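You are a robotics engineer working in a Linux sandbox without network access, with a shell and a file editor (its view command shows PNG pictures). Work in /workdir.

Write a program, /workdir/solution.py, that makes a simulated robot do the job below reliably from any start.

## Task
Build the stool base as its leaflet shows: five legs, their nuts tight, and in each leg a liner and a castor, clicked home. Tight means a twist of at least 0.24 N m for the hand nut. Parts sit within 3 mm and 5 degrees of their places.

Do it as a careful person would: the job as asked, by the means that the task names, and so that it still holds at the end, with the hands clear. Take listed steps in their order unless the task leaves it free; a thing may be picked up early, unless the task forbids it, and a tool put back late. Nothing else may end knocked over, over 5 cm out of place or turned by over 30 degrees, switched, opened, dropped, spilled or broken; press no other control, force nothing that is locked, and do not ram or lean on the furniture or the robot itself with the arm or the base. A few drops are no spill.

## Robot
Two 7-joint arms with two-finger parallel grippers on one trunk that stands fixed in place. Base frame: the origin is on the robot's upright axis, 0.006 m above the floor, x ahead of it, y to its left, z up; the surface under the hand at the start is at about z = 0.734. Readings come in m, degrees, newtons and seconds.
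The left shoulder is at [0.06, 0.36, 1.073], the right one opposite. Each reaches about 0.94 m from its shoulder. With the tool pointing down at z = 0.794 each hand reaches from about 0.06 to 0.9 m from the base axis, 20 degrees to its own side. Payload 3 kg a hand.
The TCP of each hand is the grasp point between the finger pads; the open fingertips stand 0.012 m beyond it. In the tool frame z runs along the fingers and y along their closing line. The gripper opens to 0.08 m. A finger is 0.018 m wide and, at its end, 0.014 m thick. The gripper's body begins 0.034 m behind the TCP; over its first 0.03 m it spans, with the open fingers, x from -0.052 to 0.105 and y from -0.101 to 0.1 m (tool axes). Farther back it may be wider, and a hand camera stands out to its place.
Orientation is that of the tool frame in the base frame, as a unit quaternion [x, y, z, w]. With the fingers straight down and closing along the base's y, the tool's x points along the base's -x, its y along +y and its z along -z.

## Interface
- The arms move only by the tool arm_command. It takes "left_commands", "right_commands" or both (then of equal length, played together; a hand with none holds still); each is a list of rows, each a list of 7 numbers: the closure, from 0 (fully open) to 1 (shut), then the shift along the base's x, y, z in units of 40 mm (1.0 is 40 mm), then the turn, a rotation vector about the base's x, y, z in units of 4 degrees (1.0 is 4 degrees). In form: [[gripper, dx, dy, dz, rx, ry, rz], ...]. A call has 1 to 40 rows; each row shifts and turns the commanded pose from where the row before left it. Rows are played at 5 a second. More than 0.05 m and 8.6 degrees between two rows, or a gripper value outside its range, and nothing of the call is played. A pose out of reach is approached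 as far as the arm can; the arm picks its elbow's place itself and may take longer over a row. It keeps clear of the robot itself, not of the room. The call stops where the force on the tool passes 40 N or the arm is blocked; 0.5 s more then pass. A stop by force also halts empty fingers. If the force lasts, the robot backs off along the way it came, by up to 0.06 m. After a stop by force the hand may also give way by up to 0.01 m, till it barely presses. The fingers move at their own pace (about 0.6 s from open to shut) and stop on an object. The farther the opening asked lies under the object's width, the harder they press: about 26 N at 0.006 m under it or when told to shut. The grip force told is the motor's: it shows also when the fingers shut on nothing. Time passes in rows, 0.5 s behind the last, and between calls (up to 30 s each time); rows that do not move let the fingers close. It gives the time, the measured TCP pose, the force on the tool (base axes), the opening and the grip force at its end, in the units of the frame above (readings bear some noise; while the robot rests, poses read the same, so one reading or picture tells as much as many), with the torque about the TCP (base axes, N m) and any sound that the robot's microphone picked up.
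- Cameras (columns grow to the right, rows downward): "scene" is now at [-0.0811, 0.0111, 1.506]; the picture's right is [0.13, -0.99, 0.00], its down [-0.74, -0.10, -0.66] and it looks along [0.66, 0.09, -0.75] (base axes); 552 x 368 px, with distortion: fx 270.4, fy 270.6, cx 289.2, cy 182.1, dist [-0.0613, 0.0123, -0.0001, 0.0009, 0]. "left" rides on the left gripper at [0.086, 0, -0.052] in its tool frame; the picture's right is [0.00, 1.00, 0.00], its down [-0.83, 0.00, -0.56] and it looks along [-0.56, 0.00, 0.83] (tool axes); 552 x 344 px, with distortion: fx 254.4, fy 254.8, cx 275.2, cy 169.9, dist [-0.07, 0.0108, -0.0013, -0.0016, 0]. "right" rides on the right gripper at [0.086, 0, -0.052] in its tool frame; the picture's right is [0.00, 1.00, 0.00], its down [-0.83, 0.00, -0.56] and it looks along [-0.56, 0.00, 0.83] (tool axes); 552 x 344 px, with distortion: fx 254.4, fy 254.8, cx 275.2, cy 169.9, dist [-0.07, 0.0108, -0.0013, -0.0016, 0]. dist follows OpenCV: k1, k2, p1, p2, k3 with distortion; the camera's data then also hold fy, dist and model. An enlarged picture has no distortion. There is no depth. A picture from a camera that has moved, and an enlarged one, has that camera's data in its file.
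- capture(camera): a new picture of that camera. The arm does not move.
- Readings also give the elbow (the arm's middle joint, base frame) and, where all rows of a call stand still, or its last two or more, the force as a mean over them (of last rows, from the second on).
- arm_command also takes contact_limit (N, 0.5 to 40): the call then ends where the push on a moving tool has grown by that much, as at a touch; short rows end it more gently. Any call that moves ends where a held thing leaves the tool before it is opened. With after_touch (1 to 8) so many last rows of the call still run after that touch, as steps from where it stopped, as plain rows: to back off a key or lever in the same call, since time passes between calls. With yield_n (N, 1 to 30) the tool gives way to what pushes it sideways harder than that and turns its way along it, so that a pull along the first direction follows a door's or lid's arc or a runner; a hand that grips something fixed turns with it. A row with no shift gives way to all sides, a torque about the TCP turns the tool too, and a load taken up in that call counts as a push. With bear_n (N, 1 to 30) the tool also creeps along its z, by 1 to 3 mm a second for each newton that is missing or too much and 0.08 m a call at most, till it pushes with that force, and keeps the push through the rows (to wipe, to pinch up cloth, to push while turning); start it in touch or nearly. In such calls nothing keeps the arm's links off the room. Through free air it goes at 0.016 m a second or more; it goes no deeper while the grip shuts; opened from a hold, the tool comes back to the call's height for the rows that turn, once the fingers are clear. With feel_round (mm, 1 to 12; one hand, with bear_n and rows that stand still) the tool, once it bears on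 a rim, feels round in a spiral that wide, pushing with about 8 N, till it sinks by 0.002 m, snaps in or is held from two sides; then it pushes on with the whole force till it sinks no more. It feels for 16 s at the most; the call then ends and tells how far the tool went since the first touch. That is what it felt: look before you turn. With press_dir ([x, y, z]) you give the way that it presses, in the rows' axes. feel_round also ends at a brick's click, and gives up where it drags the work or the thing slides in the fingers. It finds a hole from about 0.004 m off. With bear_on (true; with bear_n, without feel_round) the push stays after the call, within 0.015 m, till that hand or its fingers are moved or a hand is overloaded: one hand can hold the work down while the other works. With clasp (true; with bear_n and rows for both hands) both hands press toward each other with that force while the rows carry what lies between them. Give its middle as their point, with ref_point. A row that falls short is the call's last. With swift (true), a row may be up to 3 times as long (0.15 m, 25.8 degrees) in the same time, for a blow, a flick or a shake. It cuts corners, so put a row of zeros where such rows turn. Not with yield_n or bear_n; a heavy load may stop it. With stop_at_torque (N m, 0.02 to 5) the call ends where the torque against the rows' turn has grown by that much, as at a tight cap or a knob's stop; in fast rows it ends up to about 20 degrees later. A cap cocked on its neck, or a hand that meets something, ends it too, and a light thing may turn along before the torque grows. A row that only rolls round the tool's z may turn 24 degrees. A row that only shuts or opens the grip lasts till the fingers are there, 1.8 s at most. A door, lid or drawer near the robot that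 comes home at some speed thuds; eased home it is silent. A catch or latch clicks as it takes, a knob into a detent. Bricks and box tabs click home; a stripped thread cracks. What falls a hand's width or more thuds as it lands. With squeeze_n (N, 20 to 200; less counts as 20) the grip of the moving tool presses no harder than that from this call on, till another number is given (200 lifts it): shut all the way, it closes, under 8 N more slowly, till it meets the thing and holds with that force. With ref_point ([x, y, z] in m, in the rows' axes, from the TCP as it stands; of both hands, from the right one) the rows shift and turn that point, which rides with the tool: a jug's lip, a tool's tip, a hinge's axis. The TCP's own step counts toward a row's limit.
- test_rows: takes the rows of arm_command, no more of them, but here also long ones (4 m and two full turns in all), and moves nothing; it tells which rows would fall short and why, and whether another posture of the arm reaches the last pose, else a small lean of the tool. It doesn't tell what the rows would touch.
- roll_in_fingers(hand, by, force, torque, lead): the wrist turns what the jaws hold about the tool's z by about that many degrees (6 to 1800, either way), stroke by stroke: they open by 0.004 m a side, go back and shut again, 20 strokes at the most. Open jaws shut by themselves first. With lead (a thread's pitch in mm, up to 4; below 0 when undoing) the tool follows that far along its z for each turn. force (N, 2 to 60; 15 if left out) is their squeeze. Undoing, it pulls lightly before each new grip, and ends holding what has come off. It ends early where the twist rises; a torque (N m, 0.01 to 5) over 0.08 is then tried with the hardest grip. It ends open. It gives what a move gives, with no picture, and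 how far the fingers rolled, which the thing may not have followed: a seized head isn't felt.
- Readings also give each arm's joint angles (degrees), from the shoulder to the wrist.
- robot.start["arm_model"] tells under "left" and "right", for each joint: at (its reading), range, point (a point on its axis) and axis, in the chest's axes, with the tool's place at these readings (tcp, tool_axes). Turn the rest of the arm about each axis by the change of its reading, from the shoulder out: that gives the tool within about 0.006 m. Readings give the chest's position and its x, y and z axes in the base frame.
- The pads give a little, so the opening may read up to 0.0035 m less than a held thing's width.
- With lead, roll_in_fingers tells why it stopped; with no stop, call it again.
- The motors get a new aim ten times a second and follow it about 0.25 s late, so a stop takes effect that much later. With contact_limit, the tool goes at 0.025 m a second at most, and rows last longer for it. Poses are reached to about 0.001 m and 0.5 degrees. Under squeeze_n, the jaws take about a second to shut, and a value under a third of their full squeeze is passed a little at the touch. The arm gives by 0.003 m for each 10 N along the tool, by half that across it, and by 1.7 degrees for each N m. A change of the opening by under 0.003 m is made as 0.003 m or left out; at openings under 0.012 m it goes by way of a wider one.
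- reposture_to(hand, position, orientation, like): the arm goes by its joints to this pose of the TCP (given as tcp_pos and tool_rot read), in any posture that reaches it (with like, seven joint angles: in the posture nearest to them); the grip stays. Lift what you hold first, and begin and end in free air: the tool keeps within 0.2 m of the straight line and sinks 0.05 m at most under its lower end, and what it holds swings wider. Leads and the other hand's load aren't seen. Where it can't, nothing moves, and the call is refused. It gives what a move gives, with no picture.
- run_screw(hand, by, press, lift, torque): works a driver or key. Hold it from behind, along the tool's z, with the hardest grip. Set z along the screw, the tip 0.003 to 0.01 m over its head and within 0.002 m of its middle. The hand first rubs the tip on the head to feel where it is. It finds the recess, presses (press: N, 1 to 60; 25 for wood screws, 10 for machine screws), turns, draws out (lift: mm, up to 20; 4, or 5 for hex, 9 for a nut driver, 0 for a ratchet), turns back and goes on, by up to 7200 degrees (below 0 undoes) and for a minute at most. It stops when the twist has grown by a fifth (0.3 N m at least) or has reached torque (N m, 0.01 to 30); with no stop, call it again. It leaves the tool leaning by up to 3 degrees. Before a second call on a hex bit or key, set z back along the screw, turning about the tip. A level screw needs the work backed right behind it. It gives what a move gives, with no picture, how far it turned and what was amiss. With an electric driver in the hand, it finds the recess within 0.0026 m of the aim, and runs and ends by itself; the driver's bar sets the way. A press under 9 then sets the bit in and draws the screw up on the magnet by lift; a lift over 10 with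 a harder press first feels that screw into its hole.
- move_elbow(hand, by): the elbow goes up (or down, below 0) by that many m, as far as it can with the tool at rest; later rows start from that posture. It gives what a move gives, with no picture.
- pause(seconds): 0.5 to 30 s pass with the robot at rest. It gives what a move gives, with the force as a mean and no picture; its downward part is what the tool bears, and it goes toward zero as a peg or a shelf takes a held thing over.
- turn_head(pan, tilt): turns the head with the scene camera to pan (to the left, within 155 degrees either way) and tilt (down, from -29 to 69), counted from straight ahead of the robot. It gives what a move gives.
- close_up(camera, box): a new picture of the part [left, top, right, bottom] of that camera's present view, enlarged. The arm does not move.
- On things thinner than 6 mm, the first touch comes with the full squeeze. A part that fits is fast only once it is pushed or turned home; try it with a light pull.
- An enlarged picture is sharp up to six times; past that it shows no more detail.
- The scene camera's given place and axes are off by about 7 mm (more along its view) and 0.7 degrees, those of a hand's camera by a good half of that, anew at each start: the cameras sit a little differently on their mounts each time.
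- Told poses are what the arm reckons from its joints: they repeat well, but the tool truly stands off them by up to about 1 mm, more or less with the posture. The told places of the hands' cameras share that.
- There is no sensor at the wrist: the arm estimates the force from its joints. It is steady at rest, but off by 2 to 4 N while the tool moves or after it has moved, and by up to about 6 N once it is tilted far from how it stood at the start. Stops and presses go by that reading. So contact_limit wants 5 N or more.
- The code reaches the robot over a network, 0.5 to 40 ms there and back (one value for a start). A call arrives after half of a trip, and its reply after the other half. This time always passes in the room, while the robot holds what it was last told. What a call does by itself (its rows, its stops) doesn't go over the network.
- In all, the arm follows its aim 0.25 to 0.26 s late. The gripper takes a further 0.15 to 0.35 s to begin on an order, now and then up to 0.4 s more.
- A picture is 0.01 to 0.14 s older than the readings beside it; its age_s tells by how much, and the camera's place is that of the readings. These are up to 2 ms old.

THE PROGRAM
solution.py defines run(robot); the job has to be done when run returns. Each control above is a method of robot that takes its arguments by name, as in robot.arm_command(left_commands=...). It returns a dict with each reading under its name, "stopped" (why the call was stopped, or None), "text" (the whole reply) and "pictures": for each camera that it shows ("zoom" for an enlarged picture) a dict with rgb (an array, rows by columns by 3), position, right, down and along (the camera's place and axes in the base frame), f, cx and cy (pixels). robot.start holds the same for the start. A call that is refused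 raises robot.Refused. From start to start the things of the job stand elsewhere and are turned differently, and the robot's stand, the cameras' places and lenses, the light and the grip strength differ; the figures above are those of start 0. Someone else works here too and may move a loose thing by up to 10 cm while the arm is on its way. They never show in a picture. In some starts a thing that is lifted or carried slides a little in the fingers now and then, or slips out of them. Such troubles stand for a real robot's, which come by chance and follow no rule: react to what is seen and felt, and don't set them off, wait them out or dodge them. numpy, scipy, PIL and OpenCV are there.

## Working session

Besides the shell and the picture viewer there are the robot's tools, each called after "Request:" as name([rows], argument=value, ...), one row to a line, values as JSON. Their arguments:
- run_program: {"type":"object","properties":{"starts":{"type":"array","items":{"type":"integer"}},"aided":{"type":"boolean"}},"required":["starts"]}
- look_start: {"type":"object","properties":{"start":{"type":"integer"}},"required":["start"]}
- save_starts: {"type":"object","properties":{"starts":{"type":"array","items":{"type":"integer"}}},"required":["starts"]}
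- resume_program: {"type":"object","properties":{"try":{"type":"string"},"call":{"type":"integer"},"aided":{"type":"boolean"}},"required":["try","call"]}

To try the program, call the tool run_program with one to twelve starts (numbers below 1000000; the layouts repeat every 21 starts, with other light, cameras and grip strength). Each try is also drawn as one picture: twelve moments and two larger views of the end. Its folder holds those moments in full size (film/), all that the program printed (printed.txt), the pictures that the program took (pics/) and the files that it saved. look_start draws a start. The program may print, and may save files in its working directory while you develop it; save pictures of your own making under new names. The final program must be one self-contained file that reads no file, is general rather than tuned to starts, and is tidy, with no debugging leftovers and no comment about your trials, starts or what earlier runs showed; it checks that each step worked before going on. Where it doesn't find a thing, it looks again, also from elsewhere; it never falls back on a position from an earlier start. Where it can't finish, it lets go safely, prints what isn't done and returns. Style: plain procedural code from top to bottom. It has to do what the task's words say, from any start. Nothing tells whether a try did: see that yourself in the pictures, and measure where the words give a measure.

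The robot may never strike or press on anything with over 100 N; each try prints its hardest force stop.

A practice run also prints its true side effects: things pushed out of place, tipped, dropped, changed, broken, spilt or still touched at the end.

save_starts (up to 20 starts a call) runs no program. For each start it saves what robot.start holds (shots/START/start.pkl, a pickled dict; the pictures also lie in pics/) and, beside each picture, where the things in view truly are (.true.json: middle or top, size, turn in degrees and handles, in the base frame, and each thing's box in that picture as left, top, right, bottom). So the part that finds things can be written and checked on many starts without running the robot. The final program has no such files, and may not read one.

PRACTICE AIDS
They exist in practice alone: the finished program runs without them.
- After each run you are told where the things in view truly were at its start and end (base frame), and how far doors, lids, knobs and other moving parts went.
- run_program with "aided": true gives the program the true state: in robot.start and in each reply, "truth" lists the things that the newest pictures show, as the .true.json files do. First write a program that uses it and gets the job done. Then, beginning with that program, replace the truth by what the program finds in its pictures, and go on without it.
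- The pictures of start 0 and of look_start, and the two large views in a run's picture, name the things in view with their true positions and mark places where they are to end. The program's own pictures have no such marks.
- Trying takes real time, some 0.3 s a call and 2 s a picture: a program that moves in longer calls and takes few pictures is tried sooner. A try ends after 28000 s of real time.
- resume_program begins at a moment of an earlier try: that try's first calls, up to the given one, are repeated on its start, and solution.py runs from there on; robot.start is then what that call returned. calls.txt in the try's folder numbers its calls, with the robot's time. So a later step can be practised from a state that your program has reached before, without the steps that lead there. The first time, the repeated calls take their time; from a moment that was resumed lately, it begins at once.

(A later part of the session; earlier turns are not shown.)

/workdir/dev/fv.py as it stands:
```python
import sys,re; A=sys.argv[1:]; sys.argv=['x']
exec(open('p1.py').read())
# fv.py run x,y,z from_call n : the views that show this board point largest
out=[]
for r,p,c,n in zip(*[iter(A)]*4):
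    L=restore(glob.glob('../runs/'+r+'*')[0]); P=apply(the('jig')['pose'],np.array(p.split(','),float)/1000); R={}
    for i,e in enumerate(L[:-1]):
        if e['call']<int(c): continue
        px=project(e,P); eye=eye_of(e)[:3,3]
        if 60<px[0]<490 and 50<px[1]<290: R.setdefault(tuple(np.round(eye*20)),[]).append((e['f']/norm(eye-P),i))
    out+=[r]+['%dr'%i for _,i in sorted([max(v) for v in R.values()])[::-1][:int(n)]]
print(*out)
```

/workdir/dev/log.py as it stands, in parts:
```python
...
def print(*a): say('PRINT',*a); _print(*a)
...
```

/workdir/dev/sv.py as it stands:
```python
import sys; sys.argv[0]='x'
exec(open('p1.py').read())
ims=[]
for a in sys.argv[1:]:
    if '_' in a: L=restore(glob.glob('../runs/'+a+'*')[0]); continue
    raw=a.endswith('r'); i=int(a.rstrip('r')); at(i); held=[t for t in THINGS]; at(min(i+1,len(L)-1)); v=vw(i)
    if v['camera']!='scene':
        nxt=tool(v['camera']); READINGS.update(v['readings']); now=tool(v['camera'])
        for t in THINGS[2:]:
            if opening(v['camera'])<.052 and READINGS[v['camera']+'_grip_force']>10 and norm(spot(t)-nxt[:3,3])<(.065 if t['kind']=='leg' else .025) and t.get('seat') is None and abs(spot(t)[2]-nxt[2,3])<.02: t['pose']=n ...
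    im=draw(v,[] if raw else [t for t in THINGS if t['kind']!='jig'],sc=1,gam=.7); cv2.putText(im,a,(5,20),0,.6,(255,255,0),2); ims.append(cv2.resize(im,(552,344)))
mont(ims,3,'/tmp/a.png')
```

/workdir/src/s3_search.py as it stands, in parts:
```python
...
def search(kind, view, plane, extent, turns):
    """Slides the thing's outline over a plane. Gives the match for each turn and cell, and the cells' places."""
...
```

```bash
cd /workdir/dev; for r in ../runs/028*; do echo ${r##*_}; grep -A6 TESTMISS $r/out.txt | sed 's/  */ /g' | cut -c1-170 | grep -v "confirm\|TESTMISS"; done 2>&1 | head -50
```

```text
start3016
4267.9 #3301 TEXT heard: pop
4274.5 #3309 TEXT heard: snap
4276.3 #3310 push p39 short -1.4 from [ 1. -1.1] end [ 0.7 -1.4 -1.4 -0.3 -0.2 -0.2] F [ 4.9 -0.5 20.1] open 45.0 -1:3 -1:5 -1:8 -1:10 -1:12 -1:15 -1:17 -1:20
4279.9 #3314 DONE castor 3 wall 7731
start3020
start3021
start3022
5520.1 #3996 push p36 short 0.0 from [ 1.6 -0.2] end [ 1.6 -0.2 0. -0. -0.3 -0.1] F [ 3. -0.7 31.9] open 45.1 0:4 0:7 0:12 0:14 0:18 0:22 0:25 0:29 0:31 0:32
5531.0 #4009 push p37 short -0.1 from [ 1.6 -0.2] end [ 1.6 -0.1 -0.1 0.2 -0.1 -0.1] F [ 1.5 0.2 32.3] open 45.1 0:4 0:8 0:11 0:14 0:18 0:22 0:25 0:28 0:30 -0:30 -0:32
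5534.6 #4013 DONE castor 1 wall 8763
5538.5 #4015 PRINT Not done: leg 4, nut 1, nut 4, liner 1, liner 4, castor 1, castor 4
start3023
2944.2 #2097 push p18 short -0.3 from [ 0.2 -0.5] end [ 0.2 -0.6 -0.3 0.1 -0.3 0.1] F [ 0. 0.3 31.6] open 45.2 -0:3 -0:6 -0:9 -0:12 -0:13 -0:16 -0:20 -0:22 -0:25 -0:27 -0
2955.9 #2111 push p19 short -0.3 from [ 0.2 -0.6] end [ 0.2 -0.6 -0.3 0.1 -0.3 0.1] F [ 2.2 0.4 31.1] open 45.2 -0:3 -0:6 -0:8 -0:11 -0:13 -0:16 -0:18 -0:22 -0:25 -0:27 -
2959.7 #2115 DONE castor 2 wall 5127
2959.7 #2115 PLAN castor 3 castor [132. 163. 23.] left cost 5.1 grip [ 0. -16. 0.] 50 0 lean 0 cam-0.0 slant -0 -> None lean 0 cam-0.0 slant -0 20s
start3024
3732.7 #2573 TEXT heard: pop
3738.6 #2580 TEXT heard: snap
3740.2 #2581 push p19 short 0.2 from [0.5 0.8] end [ 0.2 0.9 0.2 0.1 -0. 0.1] F [ 3.5 0. 19. ] open 45.1 0:3 0:5 0:8 0:11 0:14 0:17 0:19
3743.9 #2585 DONE castor 2 wall 5905
start3025
start3026
2218.3 #1769 push p28 short -0.3 from [0.6 1.2] end [ 0.6 1.1 -0.3 -0.1 -0.3 0.1] F [ 1.1 -1.8 33. ] open 45.0 -0:6 -0:10 -0:15 -0:18 -0:24 -0:28 -0:31 -0:33
2227.2 #1779 push p29 short -0.4 from [0.5 1.5] end [ 0.5 1.4 -0.4 -0.2 -0.2 0.1] F [-0.9 0.3 32.1] open 45.0 -0:5 -0:10 -0:14 -0:19 -0:23 -0:28 -0:30 -0:32
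2230.9 #1783 DONE castor 0 wall 4752
2235.6 #1785 PRINT The stool base is built.
start3027
2147.0 #1690 push p23 short 0.3 from [ 0.5 -0.2] end [ 0.4 -0.1 0.3 -0.1 -0.3 -0. ] F [ 3. -3.2 31.6] open 45.0 0:3 0:5 0:8 0:10 0:12 0:14 0:19 0:21 0:24 0:26 0:29 0:29 0
2159.8 #1705 push p24 short 0.3 from [ 0.4 -0.1] end [ 0.4 -0.1 0.3 -0.1 -0.2 -0. ] F [ 3.3 -1.7 31. ] open 45.0 0:6 0:8 0:10 0:12 0:15 0:17 0:20 0:23 0:25 0:27 0:31 0:31
2163.5 #1709 DONE castor 3 wall 4405
2163.5 #1709 PLAN castor 4 castor [182. 350. 22.] left cost 5.1 grip [0. 0. 0.] 50 0 lean 30 cam+0.5 slant 0 -> 4 lean 61 cam-0.8 slant -15 2s
start3028
start3029
2021.2 #1599 push p22 short 0.6 from [0.6 0.3] end [ 0.4 0.2 0.6 0.1 -0.3 0.1] F [-1.8 -1.8 31.6] open 44.8 1:3 1:5 1:8 1:9 1:13 1:13 1:20 1:23 1:21 1:27 1:28 1:30 1:32
2034.9 #1616 push p23 short 0.5 from [0.4 0.1] end [ 0.5 0.2 0.5 0.1 -0. -0. ] F [-1.3 -2.9 32.8] open 44.8 1:6 1:8 1:10 1:12 1:15 1:17 1:20 1:23 1:25 1:27 1:30 0:30 0:30
2038.7 #1620 DONE castor 2 wall 4416
2038.7 #1620 PLAN castor 3 castor [-38. 399. 54.] left cost 2.1 grip [-13. 0. 0.] 45 0 lean 30 cam-0.5 slant 0 -> 3 lean 30 cam-0.5 slant 0 6s
start3030
```

```bash
cd /workdir/dev; for r in ../runs/028*; do echo ${r##*_}; ./o ${r##*/} "TESTDROP|slipped|PLAN|inspect" 110 | grep -A3 TESTDROP | grep -v "slipped\|^--" | cut -d' ' -f2- | cut -c1-95; done 2>&1 | head -130
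```

```text
start3016
TESTDROP leg [-8 -181 91]
inspect v92 leg [-4 -160 6] 0.49>0.25 moved 22 seat None GONE err [-5 0.3 -11.3] tilt 6/90
inspect v94 leg [100 -75 40] 0.61>0.26 moved 19 seat None GONE err [-8.7 4.6 3] tilt 7/0
TESTDROP nut [-128 278 85]
inspect v516 nut [-128 278 33] 0.57>0.63 moved 2 seat None err [0.4 1 0] tilt 0/0
inspect v518 leg [188 210 0] 0.30>0.31 moved 24 seat None GONE err [86 126.6 -36.3] tilt 15/0
TESTDROP liner [-205 337 90]
inspect v667 liner [-205 337 28] 0.72>0.87 moved 1 seat None err [0.4 0.7 -0.4] tilt 0/0
inspect v669 leg [278 220 4] 0.39>0.37 moved 6 seat None GONE err [176.1 131.9 -32.5] tilt 32/0
TESTDROP castor [-96 350 99]
inspect v777 castor [-84 351 46] 0.63>0.67 moved 11 seat None err [0 0.5 -0.5] tilt 90/90
inspect v779 leg [267 -372 6] 0.43>0.36 moved 6 seat None GONE err [141.7 -301.8 -30.4] tilt 52
start3020
TESTDROP leg [-20 -192 81]
inspect v75 leg [4 -187 12] 0.58>0.66 moved 25 seat None err [0.2 -0.7 -0.7] tilt 0/0
PLAN leg 2 leg [4 -187 12] left cost 2.7 grip [-59 0 10] 32 0 lean 10 cam-0.2 -> 2 lean 10 cam-
TESTDROP nut [-18 52 96]
inspect v144 nut [-28 53 58] 0.54>0.50 moved 13 seat None err [-70.5 26.8 3] tilt 70/0
PLAN NUDGE nut 4 nut [-28 53 58] left cost -1.2 [-31.2 -18] lean 15 cam+0.3 slant 0
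TESTDROP liner [-187 154 83]
inspect v342 liner [-171 149 13] 0.87>0.50 moved 19 seat None GONE err [0.7 -0.5 -0.6] tilt 75/
inspect v344 liner [200 -64 5] 0.52>0.24 moved 11 seat None GONE err [63 -408 -20.9] tilt 48/0
TESTDROP castor [-147 -225 82]
inspect v470 castor [-144 -221 23] 0.62>0.65 moved 5 seat None err [0.2 -0.7 0.4] tilt 90/90
PLAN castor 1 castor [-144 -221 23] right cost 4.5 grip [0 0 0] 50 0 lean 30 cam+0.5 -> 1 lean 
start3021
TESTDROP leg [50 -118 87]
inspect v79 leg [29 -118 40] 0.63>0.63 moved 36 seat None err [0.5 -0.4 -1] tilt 16/17
PLAN leg 3 leg [-65 -362 13] left cost 0.9 grip [-30 0 3] 32 0 lean 0 cam-0.0 -> 3 lean 0 cam+0
TESTDROP nut [-16 -51 97]
inspect v176 nut [-18 -52 63] 0.66>0.46 moved 4 seat 1 err [-0.2 -0.7 0.1] tilt 0/0
inspect v179 nut [-18 -52 55] 0.46>0.58 moved 1 seat 1 err [0.7 -0.9 0.3] tilt 0/0
TESTDROP liner [-58 307 70]
inspect v247 liner [-26 316 38] 0.87>0.63 moved 33 seat None err [0 0.3 0.3] tilt 75/75
PLAN liner 4 liner [-130 338 29] left cost 1.4 grip [-1 -1 12] 26 0 lean 20 cam+0.3 -> 4 lean 2
TESTDROP castor [-28 460 76]
inspect v292 castor [-20 451 -31] 0.58>0.25 moved 47 seat None GONE err [8.5 -143.8 -43.1] tilt
inspect v294 castor [-9 581 14] 0.50>0.56 moved 4 seat None err [0.7 -0.2 -1.3] tilt 86/86
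start3022
TESTDROP leg [100 43 103]
inspect v79 leg [106 28 11] 0.70>0.36 moved 17 seat None GONE err [0.5 -2.6 -30.5] tilt 22/83
inspect v81 leg [164 -307 16] 0.65>0.33 moved 24 seat None GONE err [-0.9 2.4 3.4] tilt 0/0
TESTDROP nut [35 0 129]
inspect v451 nut [64 9 79] 0.68>0.35 moved 43 seat None GONE err [-42.4 -84.2 69] tilt 81/180
inspect v453 leg [309 -116 3] 0.33>0.14 moved 23 seat None GONE err [199 -43.7 -34.1] tilt 47/0
TESTDROP liner [138 -16 118]
inspect v1178 liner [137 -16 21] 0.75>0.75 moved 15 seat None err [0.4 -0.5 -0.1] tilt 0/0
inspect v1180 nut [-17 -53 56] 0.40>0.67 moved 28 seat 1 GONE err [0.3 -0.7 -0.2] tilt 0/0
start3023
TESTDROP leg [135 -163 107]
inspect v91 leg [140 -170 18] 0.59>0.30 moved 11 seat None GONE err [-4.7 -10.8 -32.1] tilt 32/
inspect v93 leg [-40 100 52] 0.64>0.21 moved 28 seat None GONE err [2.9 -26.7 15.1] tilt 9/0
TESTDROP nut [-33 160 120]
inspect v540 nut [-24 136 65] 0.67>0.34 moved 27 seat None GONE err [-20.3 -34 55.6] tilt 49/18
inspect v542 leg [145 -160 50] 0.32>0.54 moved 48 seat None err [0.1 0.9 0.5] tilt 22/23
TESTDROP liner [-55 324 66]
inspect v626 liner [-24 341 38] 0.77>0.66 moved 36 seat None err [-0.2 0.3 0.3] tilt 75/75
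PLAN liner 4 liner [-128 336 29] left cost 0.8 grip [-2 0 12] 26 0 lean 20 cam+0.3 -> 4 lean 20
TESTDROP castor [174 137 137]
inspect v670 castor [163 143 93] 0.55>0.18 moved 18 seat None GONE err [-0.7 -15.5 58.9] tilt 3
inspect v672 castor [179 174 23] 0.67>0.63 moved 2 seat None err [-0.2 0.9 -0.7] tilt 90/90
start3024
TESTDROP leg [87 -108 98]
inspect v73 leg [85 -108 30] 0.59>0.62 moved 18 seat None err [0.5 0.8 -0.7] tilt 17/17
PLAN leg 2 leg [85 -108 30] left cost 1.6 grip [-30 0 3] 32 0 lean 17 cam+0.2 slant 13 -> 2 lea
TESTDROP nut [-13 -35 96]
inspect v170 nut [-17 -28 64] 0.63>0.25 moved 13 seat None GONE err [-60.2 9.8 9.1] tilt 74/0
inspect v172 nut [0 -30 49] 0.56>0.25 moved 34 seat None GONE err [-43 6.8 -5] tilt 73/0
TESTDROP liner [-73 -155 129]
inspect v723 liner [-98 -170 75] 0.90>0.25 moved 40 seat None GONE err [-21.2 -31.1 59.5] tilt 
inspect v725 liner [-93 -133 13] 0.67>0.65 moved 10 seat None err [0.2 0.6 0.1] tilt 75/75
TESTDROP castor [30 112 144]
inspect v855 castor [30 112 23] 0.64>0.61 moved 2 seat None err [-121.5 6.9 -51.6] tilt 90/0
inspect v857 nut [124 123 83] 0.52>0.41 moved 36 seat None GONE err [87.2 83.8 28.8] tilt 59/0
start3025
TESTDROP leg [-110 -232 67]
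inspect v79 leg [-111 -234 13] 0.67>0.67 moved 3 seat None err [-1.5 -1.3 -0.4] tilt 0/0
PLAN leg 3 leg [-204 -363 13] left cost 2.1 grip [-29 0 4] 32 0 lean 10 cam-0.2 -> 3 lean 10 ca
TESTDROP nut [-51 137 75]
inspect v120 nut [-52 137 56] 0.70>0.52 moved 2 seat None err [-0.4 0.7 -0.9] tilt 0/0
PLAN nut 2 nut [-52 137 56] right cost 0.4 grip [0 0 6] 30 0 lean 0 cam-0.0 -> 2 lean 0 cam+0.0
TESTDROP liner [2 78 101]
inspect v206 liner [14 59 63] 0.79>0.21 moved 34 seat None GONE err [-29.3 -27.2 44.9] tilt 52/
inspect v208 liner [101 -102 44] 0.47>0.31 moved 3 seat None GONE err [37.4 -199.5 25.7] tilt 5
TESTDROP castor [-177 -68 133]
inspect v517 castor [-155 -80 11] 0.62>0.16 moved 28 seat None GONE err [3.6 27.4 -7.7] tilt 87
inspect v519 castor [-160 -107 25] 0.41>0.60 moved 5 seat None err [-0.5 -0.8 -1.2] tilt 52/52
start3026
TESTDROP leg [7 -244 71]
inspect v90 leg [8 -241 25] 0.59>0.64 moved 14 seat None err [-0.3 -0.4 -0.8] tilt 9/10
PLAN leg 3 leg [8 -241 25] left cost 1.0 grip [-30 0 3] 32 0 lean 9 cam+0.1 slant -6 -> 3 lean 
TESTDROP castor [-10 126 57]
inspect v105 castor [-6 153 5] 0.68>0.25 moved 34 seat None GONE err [5.7 -10.1 -17] tilt 97/85
inspect v107 castor [-10 164 24] 0.55>0.55 moved 5 seat None err [1.3 -0.4 -0.7] tilt 86/85
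TESTDROP nut [-53 261 71]
inspect v174 nut [-52 260 31] 0.51>0.51 moved 1 seat None err [0.5 -0.4 -0.4] tilt 0/0
PLAN nut 4 nut [-52 260 31] left cost 0.5 grip [0 0 6] 30 0 lean 0 cam-0.0 -> 4 lean 0 cam-0.0 
start3027
TESTDROP leg [-3 -157 78]
inspect v81 leg [-4 -156 12] 0.59>0.61 moved 2 seat None err [0.4 0 0.5] tilt 0/0
PLAN leg 3 leg [-204 -363 11] left cost 1.9 grip [-30 0 3] 32 0 lean 0 cam-0.0 -> 3 lean 0 cam-
TESTDROP nut [-94 206 78]
inspect v151 nut [-94 239 12] 0.65>0.67 moved 1 seat None err [-0.3 0.6 0.7] tilt 24/24
inspect v151 nut [-94 239 12] 0.74>0.67 moved 37 seat None err [-0.3 0.6 0.7] tilt 24/24
TESTDROP castor [75 166 65]
inspect v350 castor [75 152 23] 0.70>0.68 moved 14 seat None err [-101.2 253.4 -51.2] tilt 90/0
PLAN castor 3 castor [75 152 23] left cost 4.6 grip [0 0 0] 50 0 lean 30 cam+0.5 -> 3 lean 60 c
start3028
TESTDROP leg [-7 -190 86]
inspect v73 leg [-7 -190 12] 0.70>0.71 moved 1 seat None err [0.5 -0.2 0.4] tilt 0/0
PLAN leg 2 leg [-135 -362 12] left cost 1.0 grip [-30 0 3] 32 0 lean 0 cam-0.0 -> 2 lean 0 cam-
TESTDROP nut [-11 169 74]
inspect v134 nut [7 159 3] 0.71>0.40 moved 37 seat None err [0.2 0.2 -5.7] tilt 0/180
PLAN nut 3 nut [24 278 33] left cost 0.1 grip [0 0 6] 30 0 lean 0 cam+0.0 -> 3 lean 0 cam+0.0 2
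TESTDROP castor [-118 129 82]
inspect v187 castor [-117 129 22] 0.69>0.64 moved 2 seat None err [7.3 -105.3 -0.5] tilt 90/90
PLAN NUDGE nut 0 nut [7 159 3] left cost 11.3 [-25.5 -25.5] lean 30 cam+0.5 slant -0
TESTDROP liner [-109 226 88]
inspect v303 liner [-98 214 72] 0.78>0.33 moved 29 seat None GONE err [-30.4 -35.4 55.3] tilt 5
inspect v305 nut [-16 138 4] 0.44>0.45 moved 0 seat None err [-0.5 -0.2 -5.2] tilt 0/180
start3029
TESTDROP castor [-91 136 68]
inspect v85 castor [-91 135 22] 0.62>0.64 moved 2 seat None err [115.7 -104.7 -0.2] tilt 90/90
PLAN leg 4 castor [-91 135 22] left cost 3.7 grip [0 -16 0] 50 0 lean 0 cam-0.0 -> None lean 0 
TESTDROP nut [-46 128 78]
inspect v123 nut [-43 124 55] 0.69>0.55 moved 5 seat None err [0.2 0.5 0.6] tilt 0/0
PLAN nut 2 nut [-205 277 32] left cost 0.5 grip [-1 1 7] 30 0 lean 10 cam+0.2 -> 2 lean 10 cam+
start3030
TESTDROP leg [-5 -159 82]
```

```bash
cd /workdir/dev; cat i1.py; cat > q.py <<'E'
import re,glob,numpy as np
np.set_printoptions(precision=2,suppress=True,linewidth=200)
R={}
for f in glob.glob('../runs/02[5-8]*/out.txt'):
    for l in open(f):
        m=re.search(r'inspect v(\d+) (\w+) \[(.*?)\] score \S+>(\S+) moved (\d+) seat (\S+) (GONE)? *err \[(.*?)\] tilt (\d+)/(\d+)',l)
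        if m:
            e=np.linalg.norm(np.array(m[8].split(),float)); R.setdefault(m[2],[]).append((float(m[4]),e,bool(m[7]),f.split('/')[2],int(m[1]),m[3],m[6],m[9],m[10]))
for k,v in R.items():
    t=[x for x in v if x[1]<3]; f=[x for x in v if x[1]>12 and x[2]]
    print(k,len(t),np.percentile([x[0] for x in t],[0,1,2,5,50]),len(f),np.percentile([x[0] for x in f],[50,90,95,99,100]))
    print(' true but gone',[(x[3][:3]+x[3][9:],x[4],x[0]) for x in t if x[2]][:30])
E
python3 q.py; ./o 028_start3023 "PLAN|PRINT|TESTDROP" 130 | head -30
```

```text
import sys,re; A=sys.argv[1:]; sys.argv=['x']
exec(open('p1.py').read())
for d in sorted(sum((glob.glob('../runs/'+a+'*') for a in A),[])):
    todo=[]
    for l in open(d+'/out.txt'):
        m=re.search(r'inspect v(\d+) (\w+) .*score ([\d.]+)>([\d.]+) moved (\d+)',l)
        if m and ('GONE' in l and float(m[4])>.2 or float(m[4])<dict(nut=.46,liner=.68,castor=.5,leg=.53)[m[2]]): todo.append((int(m[1]),m[2],float(m[4]),'GONE' in l,l))
    if not todo: continue
    L=restore(d)
    for i,kind,sc,gone,l in todo[:16]:
        at(i); V=[vw(i),vw(i+1)]; it=iter(V)
        part=min([t for t in THINGS if t['kind']==kind],key=lambda t:norm(spot(t)-L[i]['point']))
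        def look_closely(*a): return next(it)
        inspect(None,part,False)
        S=[]
        for v in V:
            g=dict(part); fit([g],[v],(0.0005,0.0005,0.0005,.3,.3,.3),others(part),(0.0015,0.001)); S.append(g['score'])
        print(d[8:],i,kind,'GONE' if gone else 'real',sc,'%.2f'%part['score'],'single %.2f %.2f mean %.2f'%(*S,np.mean(S)),[bool(looks_right(v,kind,spot(part))) for v in V],l.split('err')[-1][:22].strip(),flush=True)
leg 266 [0.17 0.33 0.39 0.46 0.63] 232 [0.23 0.38 0.4  0.59 0.71]
 true but gone [('0283023', 129, 0.17), ('0283023', 153, 0.36), ('0283023', 157, 0.27), ('0283023', 185, 0.52), ('0283023', 213, 0.46), ('0283023', 291, 0.42), ('0283023', 317, 0.38), ('0283023', 331, 0.65), ('0283023', 445, 0.45), ('0283023', 447, 0.44), ('0283023', 501, 0.47), ('0283016', 166, 0.62), ('0283016', 168, 0.66), ('0283016', 178, 0.75), ('0283016', 259, 0.4), ('0283016', 283, 0.56), ('0283016', 313, 0.42), ('0283016', 351, 0.68), ('0283016', 395, 0.51), ('0283016', 399, 0.42), ('0283016', 427, 0.6), ('0283016', 449, 0.3), ('0283016', 481, 0.34), ('0283016', 493, 0.42), ('0283016', 524, 0.6), ('0283022', 130, 0.49), ('0283022', 132, 0.57), ('0283022', 274, 0.59), ('0283022', 278, 0.5), ('0283022', 382, 0.51)]
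castor 162 [0.47 0.48 0.49 0.51 0.62] 22 [0.2  0.24 0.25 0.25 0.25]
 true but gone []
liner 205 [0.22 0.31 0.46 0.58 0.84] 95 [0.26 0.46 0.51 0.71 0.73]
 true but gone [('0261016', 377, 0.5), ('0261016', 417, 0.46), ('0261016', 473, 0.22), ('0261016', 529, 0.5), ('0283020', 342, 0.5), ('0283020', 454, 0.57), ('0283025', 298, 0.35), ('0283025', 454, 0.3), ('0283025', 496, 0.31), ('0273016', 52, 0.6), ('0273016', 54, 0.6)]
nut 266 [0.35 0.38 0.42 0.45 0.6 ] 435 [0.3  0.4  0.45 0.55 0.78]
 true but gone [('0271016', 66, 0.39), ('0271016', 205, 0.52), ('0283023', 548, 0.45), ('0283024', 192, 0.53), ('0283024', 282, 0.52), ('0283024', 442, 0.56), ('0283024', 460, 0.52), ('0283024', 538, 0.56), ('0283022', 463, 0.69), ('0283022', 515, 0.6), ('0283022', 657, 0.58), ('0283022', 815, 0.6), ('0283022', 901, 0.59), ('0283022', 1180, 0.67), ('0283022', 1182, 0.49), ('0283022', 1184, 0.49), ('0283022', 1224, 0.62)]
#128 PLAN leg 2 leg [4 -363 13] right cost 0.8 grip [-30 0 3] 32 0 lean 0 cam+0.0 -> 2 lean 0 cam+0.0 22s
#189 PLAN leg 3 leg [-118 -287 13] left cost 0.8 grip [-45 0 3] 32 0 lean 0 cam+0.0 -> 3 lean 0 cam-0.0 7s
#245 PLAN leg 4 leg [-66 -362 13] right cost 0.8 grip [-30 0 3] 32 0 lean 0 cam+0.0 -> 4 lean 0 cam-0.0 7s
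#309 PLAN leg 1 leg [169 -254 13] right cost 1.7 grip [-47 0 5] 32 0 lean 20 cam+0.3 -> 1 lean 20 cam+0.3 3s
#321 TESTDROP leg [135 -163 107]
#323 PRINT leg 2: the leg has slipped out of the fingers
#370 PLAN leg 1 leg [-221 -341 13] right cost 4.8 grip [-14 0 12] 32 0 lean 40 cam+0.6 -> 1 lean 40 cam+0.6 1s
#433 PRINT leg 1: no way was found to bring a leg there
#483 PRINT leg 1: no way was found to bring a leg there
#539 PRINT leg 1: no way was found to bring a leg there
#590 PRINT leg 1: no way was found to bring a leg there
#639 PRINT leg 1: no way was found to bring a leg there
#691 PRINT leg 1: no way was found to bring a leg there
#735 PRINT leg 1: no way was found to bring a leg there
#785 PRINT leg 1: no way was found to bring a leg there
#841 PRINT leg 1: no way was found to bring a leg there
#884 PRINT leg 1: no way was found to bring a leg there
#934 PRINT leg 1: no way was found to bring a leg there
#978 PRINT leg 1: no way was found to bring a leg there
#1023 PRINT leg 1: no way was found to bring a leg there
#1073 PRINT leg 1: no way was found to bring a leg there
#1129 PRINT leg 1: no way was found to bring a leg there
#1169 PLAN nut 2 nut [99 277 33] left cost 0.0 grip [0 0 6] 30 0 lean 0 cam+0.0 -> 2 lean 0 cam+0.0 6s
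#1272 PLAN nut 3 nut [23 277 33] left cost 0.0 grip [0 0 6] 30 0 lean 0 cam+0.0 -> 3 lean 0 cam-0.0 4s
#1375 PLAN nut 4 nut [-53 277 33] left cost 0.3 grip [-1 1 7] 30 0 lean 10 cam+0.2 -> 4 lean 10 cam+0.2 2s
#1389 TESTDROP nut [-33 160 120]
#1391 PRINT nut 5: the nut has slipped out of the fingers
#1457 PLAN nut 4 nut [-129 277 33] left cost 1.0 grip [-1 1 8] 30 0 lean 20 cam+0.3 -> 4 lean 20 cam+0.3 1s
#1562 PLAN nut 1 nut [-205 278 33] left cost 1.7 grip [0 0 8] 30 0 lean 38 cam+0.6 -> 1 lean 38 cam+0.6 1s
#1670 PLAN liner 2 leg [145 -160 50] right cost 2.4 grip [-1 0 4] 32 0 lean 12 cam-0.2 -> None lean 10 cam+0.2 29s
```

```bash
cd /workdir/dev; ./o 028_start3023 "inspect.* leg|PLAN.* leg " 120 | sed -n '8,30p;75,130p' | cut -d' ' -f2- | grep -v "tilt [3-9][0-9]/0" | head -50; A=$(python3 fv.py 028_start3023 145,-160,50 323 6); python3 sv.py $A 91 92 129 130 331 332
```

```text
PLAN leg 4 leg [-66 -362 13] right cost 0.8 grip [-30 0 3] 32 0 lean 0 cam+0.0 -> 4 lean 0 cam-0.0 7s
PLAN leg 1 leg [169 -254 13] right cost 1.7 grip [-47 0 5] 32 0 lean 20 cam+0.3 -> 1 lean 20 cam+0.3 3s
inspect v91 leg [140 -170 18] 0.59>0.30 moved 11 seat None GONE err [-4.7 -10.8 -32.1] tilt 32/23
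inspect v93 leg [-40 100 52] 0.64>0.21 moved 28 seat None GONE err [2.9 -26.7 15.1] tilt 9/0
inspect v95 leg [218 -147 -25] 0.64>0.22 moved 29 seat None GONE err [70.2 19.5 -75.9] tilt 23/23
inspect v97 leg [87 45 62] 0.52>0.19 moved 29 seat None GONE err [-19 -33.7 25.8] tilt 0/0
inspect v99 leg [-39 122 35] 0.61>0.28 moved 29 seat None GONE err [2 -5.2 -1.1] tilt 11/0
inspect v101 leg [-236 -186 10] 0.43>0.23 moved 5 seat None GONE err [-30.6 152.7 -2.3] tilt 10/0
PLAN leg 1 leg [-221 -341 13] right cost 4.8 grip [-14 0 12] 32 0 lean 40 cam+0.6 -> 1 lean 40 cam+0.6 1s
inspect v123 leg [-37 127 23] 0.64>0.71 moved 40 seat None GONE err [3.5 0.4 -13.3] tilt 1/0
inspect v125 leg [205 -178 -14] 0.63>0.33 moved 21 seat None GONE err [60.2 -12.5 -64.5] tilt 25/23
inspect v127 leg [102 82 48] 0.52>0.29 moved 20 seat None GONE err [-8.4 3.8 11.5] tilt 6/0
inspect v129 leg [-40 127 35] 0.61>0.17 moved 29 seat None GONE err [0.8 -0.5 -1.6] tilt 10/0
inspect v137 leg [-37 -130 54] 0.36>0.31 moved 20 seat None GONE err [6.1 0 17.9] tilt 9/0
inspect v139 leg [-36 127 45] 0.29>0.28 moved 24 seat None GONE err [4.4 0.4 8.8] tilt 5/0
inspect v149 leg [203 -179 -12] 0.63>0.32 moved 22 seat None GONE err [58.8 -14 -62.9] tilt 27/23
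inspect v151 leg [149 -163 1] 0.32>0.17 moved 30 seat None GONE err [2.9 -3.3 -49.5] tilt 18/23
inspect v153 leg [110 78 39] 0.52>0.36 moved 31 seat None GONE err [-0.5 0.7 2.5] tilt 2/0
inspect v155 leg [-238 -216 17] 0.28>0.25 moved 45 seat None GONE err [-185.3 -107.3 -19.6] tilt 9/0
inspect v157 leg [-41 126 37] 0.63>0.27 moved 27 seat None GONE err [-0.3 -1.5 0.8] tilt 7/0
inspect v327 leg [98 -209 23] 0.30>0.24 moved 32 seat None GONE err [-42.4 -54.3 -27] tilt 24/23
inspect v329 leg [-14 93 7] 0.28>0.00 moved 26 seat None GONE err [29.9 -30.8 -29.6] tilt 0/0
inspect v331 leg [-42 127 39] 0.32>0.65 moved 25 seat None GONE err [-1.6 0 2.3] tilt 2/0
inspect v341 leg [197 -183 20] 0.32>0.13 moved 26 seat None GONE err [53.6 -17.8 -30.2] tilt 19/23
inspect v343 leg [-258 -173 24] 0.29>0.21 moved 29 seat None GONE err [-209.1 -66.3 -12.9] tilt 0/0
inspect v345 leg [213 -134 -17] 0.63>0.23 moved 34 seat None GONE err [64.2 31.9 -67.9] tilt 23/23
inspect v347 leg [110 78 40] 0.52>0.45 moved 30 seat None GONE err [-0.2 0.6 3.5] tilt 1/0
inspect v349 leg [-38 132 30] 0.64>0.37 moved 36 seat None GONE err [1.7 5 -6.7] tilt 0/0
inspect v363 leg [-123 23 28] 0.00>0.09 moved 27 seat None GONE err [-70.8 -112.9 -8.8] tilt 19/0
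inspect v365 leg [-255 -258 28] 0.28>0.18 moved 29 seat None GONE err [-197.1 -150.7 -8.3] tilt 0/0
inspect v367 leg [163 -179 33] 0.31>0.21 moved 22 seat None GONE err [18.6 -18.2 -17.8] tilt 19/23
inspect v371 leg [191 -184 -1] 0.64>0.24 moved 32 seat None GONE err [47.4 -19.8 -51.2] tilt 24/23
inspect v373 leg [109 81 46] 0.52>0.36 moved 26 seat None GONE err [-1.8 3.7 9.2] tilt 22/0
inspect v381 leg [-31 120 58] 0.32>0.27 moved 26 seat None GONE err [9.8 -6.3 22] tilt 6/0
inspect v389 leg [-113 13 42] 0.00>0.09 moved 26 seat None GONE err [-59.7 -121.2 5.7] tilt 27/0
inspect v391 leg [-241 -167 12] 0.28>0.24 moved 38 seat None GONE err [-193 -59 -24.9] tilt 8/0
inspect v393 leg [215 -136 -19] 0.63>0.23 moved 33 seat None GONE err [66 30.4 -69.1] tilt 23/23
inspect v395 leg [112 72 58] 0.52>0.25 moved 27 seat None GONE err [2.7 -5.1 21.4] tilt 10/0
inspect v397 leg [-39 122 36] 0.61>0.24 moved 29 seat None GONE err [1.8 -4.6 -0.5] tilt 18/0
inspect v405 leg [-43 99 7] 0.29>0.26 moved 28 seat None GONE err [0.6 -27.9 -29.4] tilt 25/0
inspect v415 leg [197 -186 5] 0.31>0.16 moved 28 seat None GONE err [53.8 -20.7 -45.2] tilt 21/23
inspect v417 leg [-258 -183 24] 0.29>0.21 moved 23 seat None GONE err [-207.8 -76.5 -12.5] tilt 0/0
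inspect v419 leg [215 -135 -17] 0.63>0.23 moved 34 seat None GONE err [65.5 31.7 -67.6] tilt 23/23
inspect v421 leg [110 77 40] 0.52>0.42 moved 30 seat None GONE err [-0.3 0 3.9] tilt 3/0
inspect v423 leg [-33 128 58] 0.64>0.20 moved 26 seat None GONE err [7.1 1.7 21.5] tilt 16/0
inspect v439 leg [155 -176 21] 0.31>0.19 moved 19 seat None GONE err [10.8 -16.1 -29.7] tilt 46/23
inspect v441 leg [-258 -159 23] 0.29>0.21 moved 36 seat None GONE err [-210.6 -52.7 -13.2] tilt 0/0
inspect v443 leg [195 -167 0] 0.63>0.11 moved 23 seat None GONE err [49.6 -2.9 -50.4] tilt 0/23
inspect v445 leg [110 78 38] 0.52>0.45 moved 31 seat 3 GONE err [-0.2 0.7 1.1] tilt 0/0
inspect v447 leg [-40 126 39] 0.63>0.44 moved 27 seat None GONE err [1 -0.8 2.1] tilt 0/0
```

View /tmp/a.png

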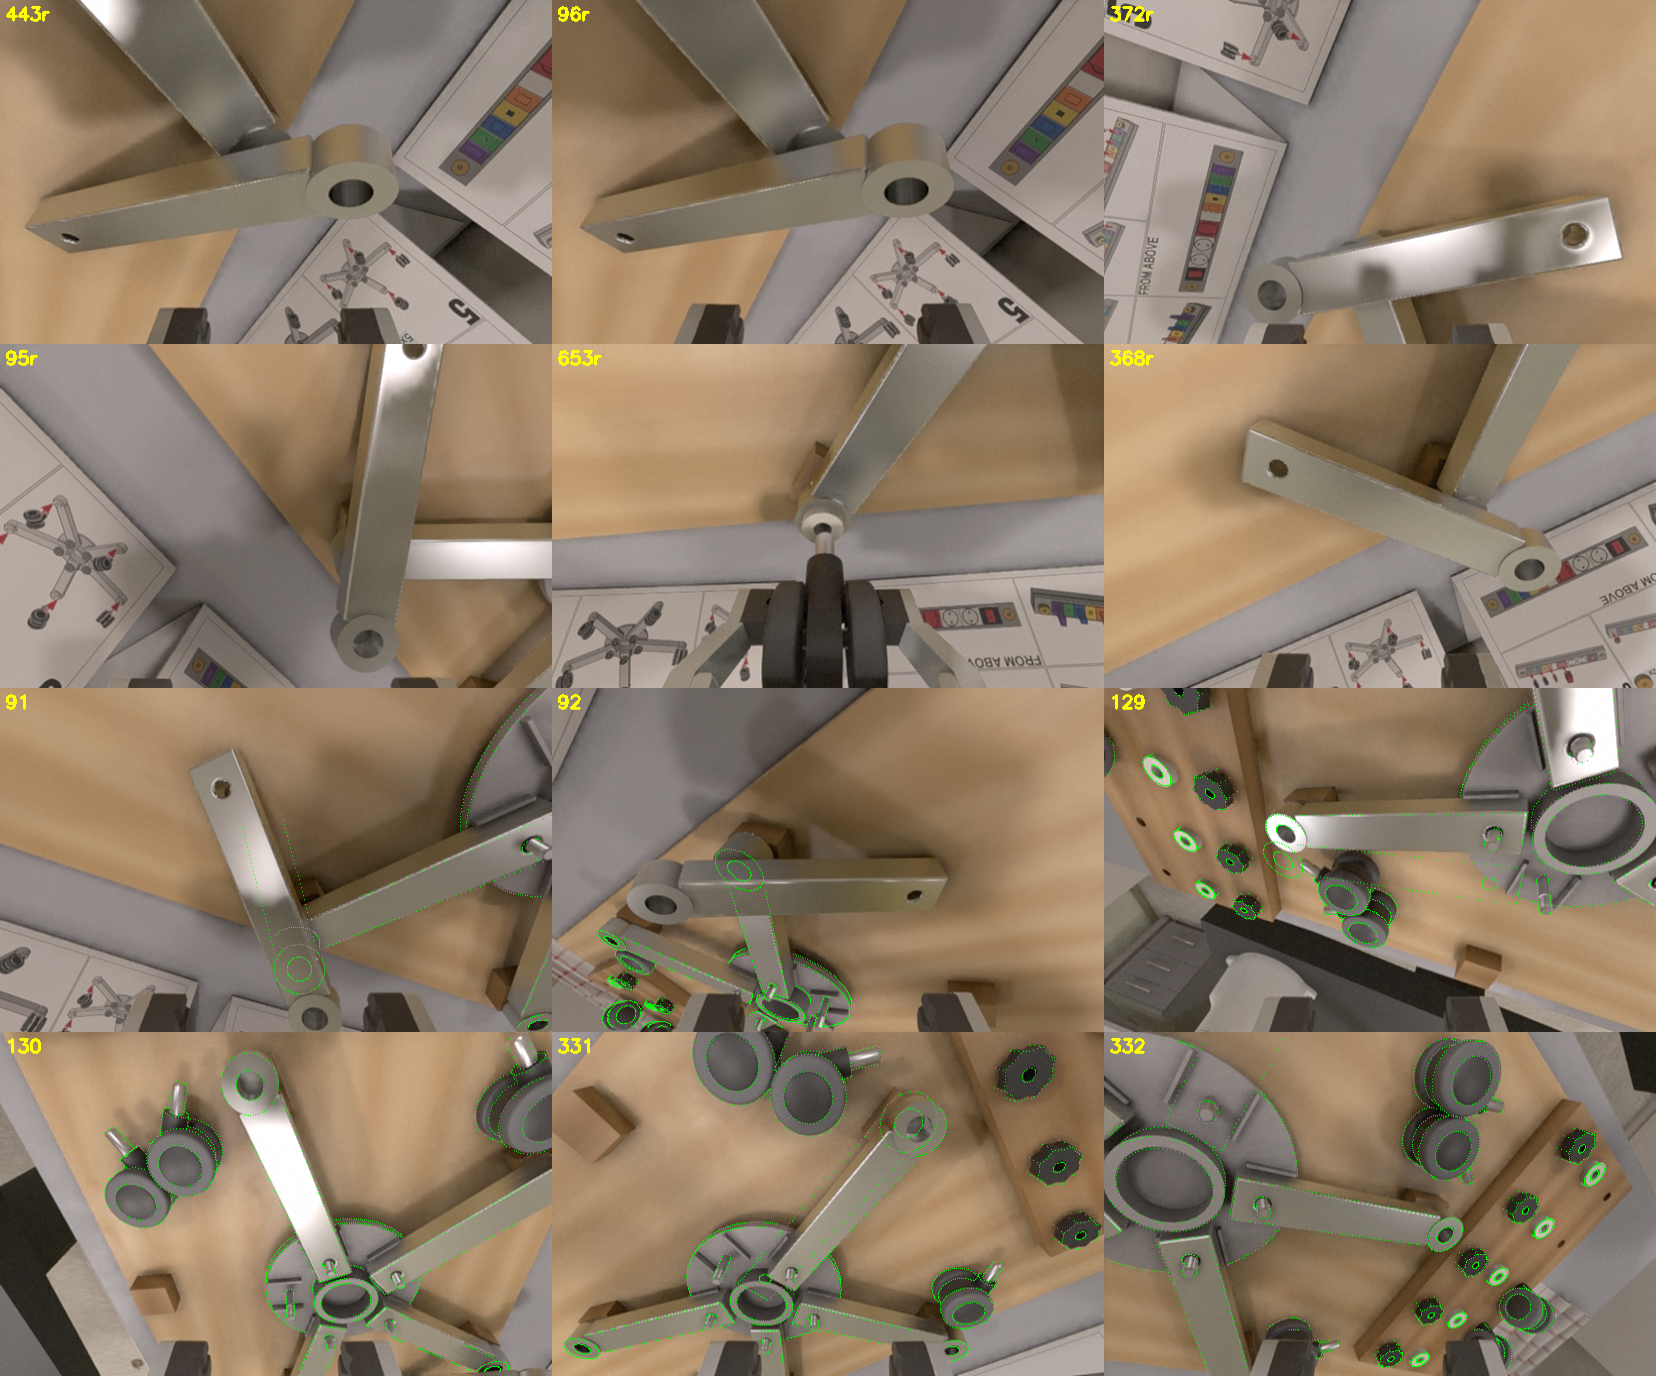

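```bash
cd /workdir/dev; python3 sv.py 028_start3025 206r 207r 298r 299r 454r 455r 202r 028_start3020 342r 343r 028_start3016 92r 93r 028_start3022 79r
```

```text
(no output)
```

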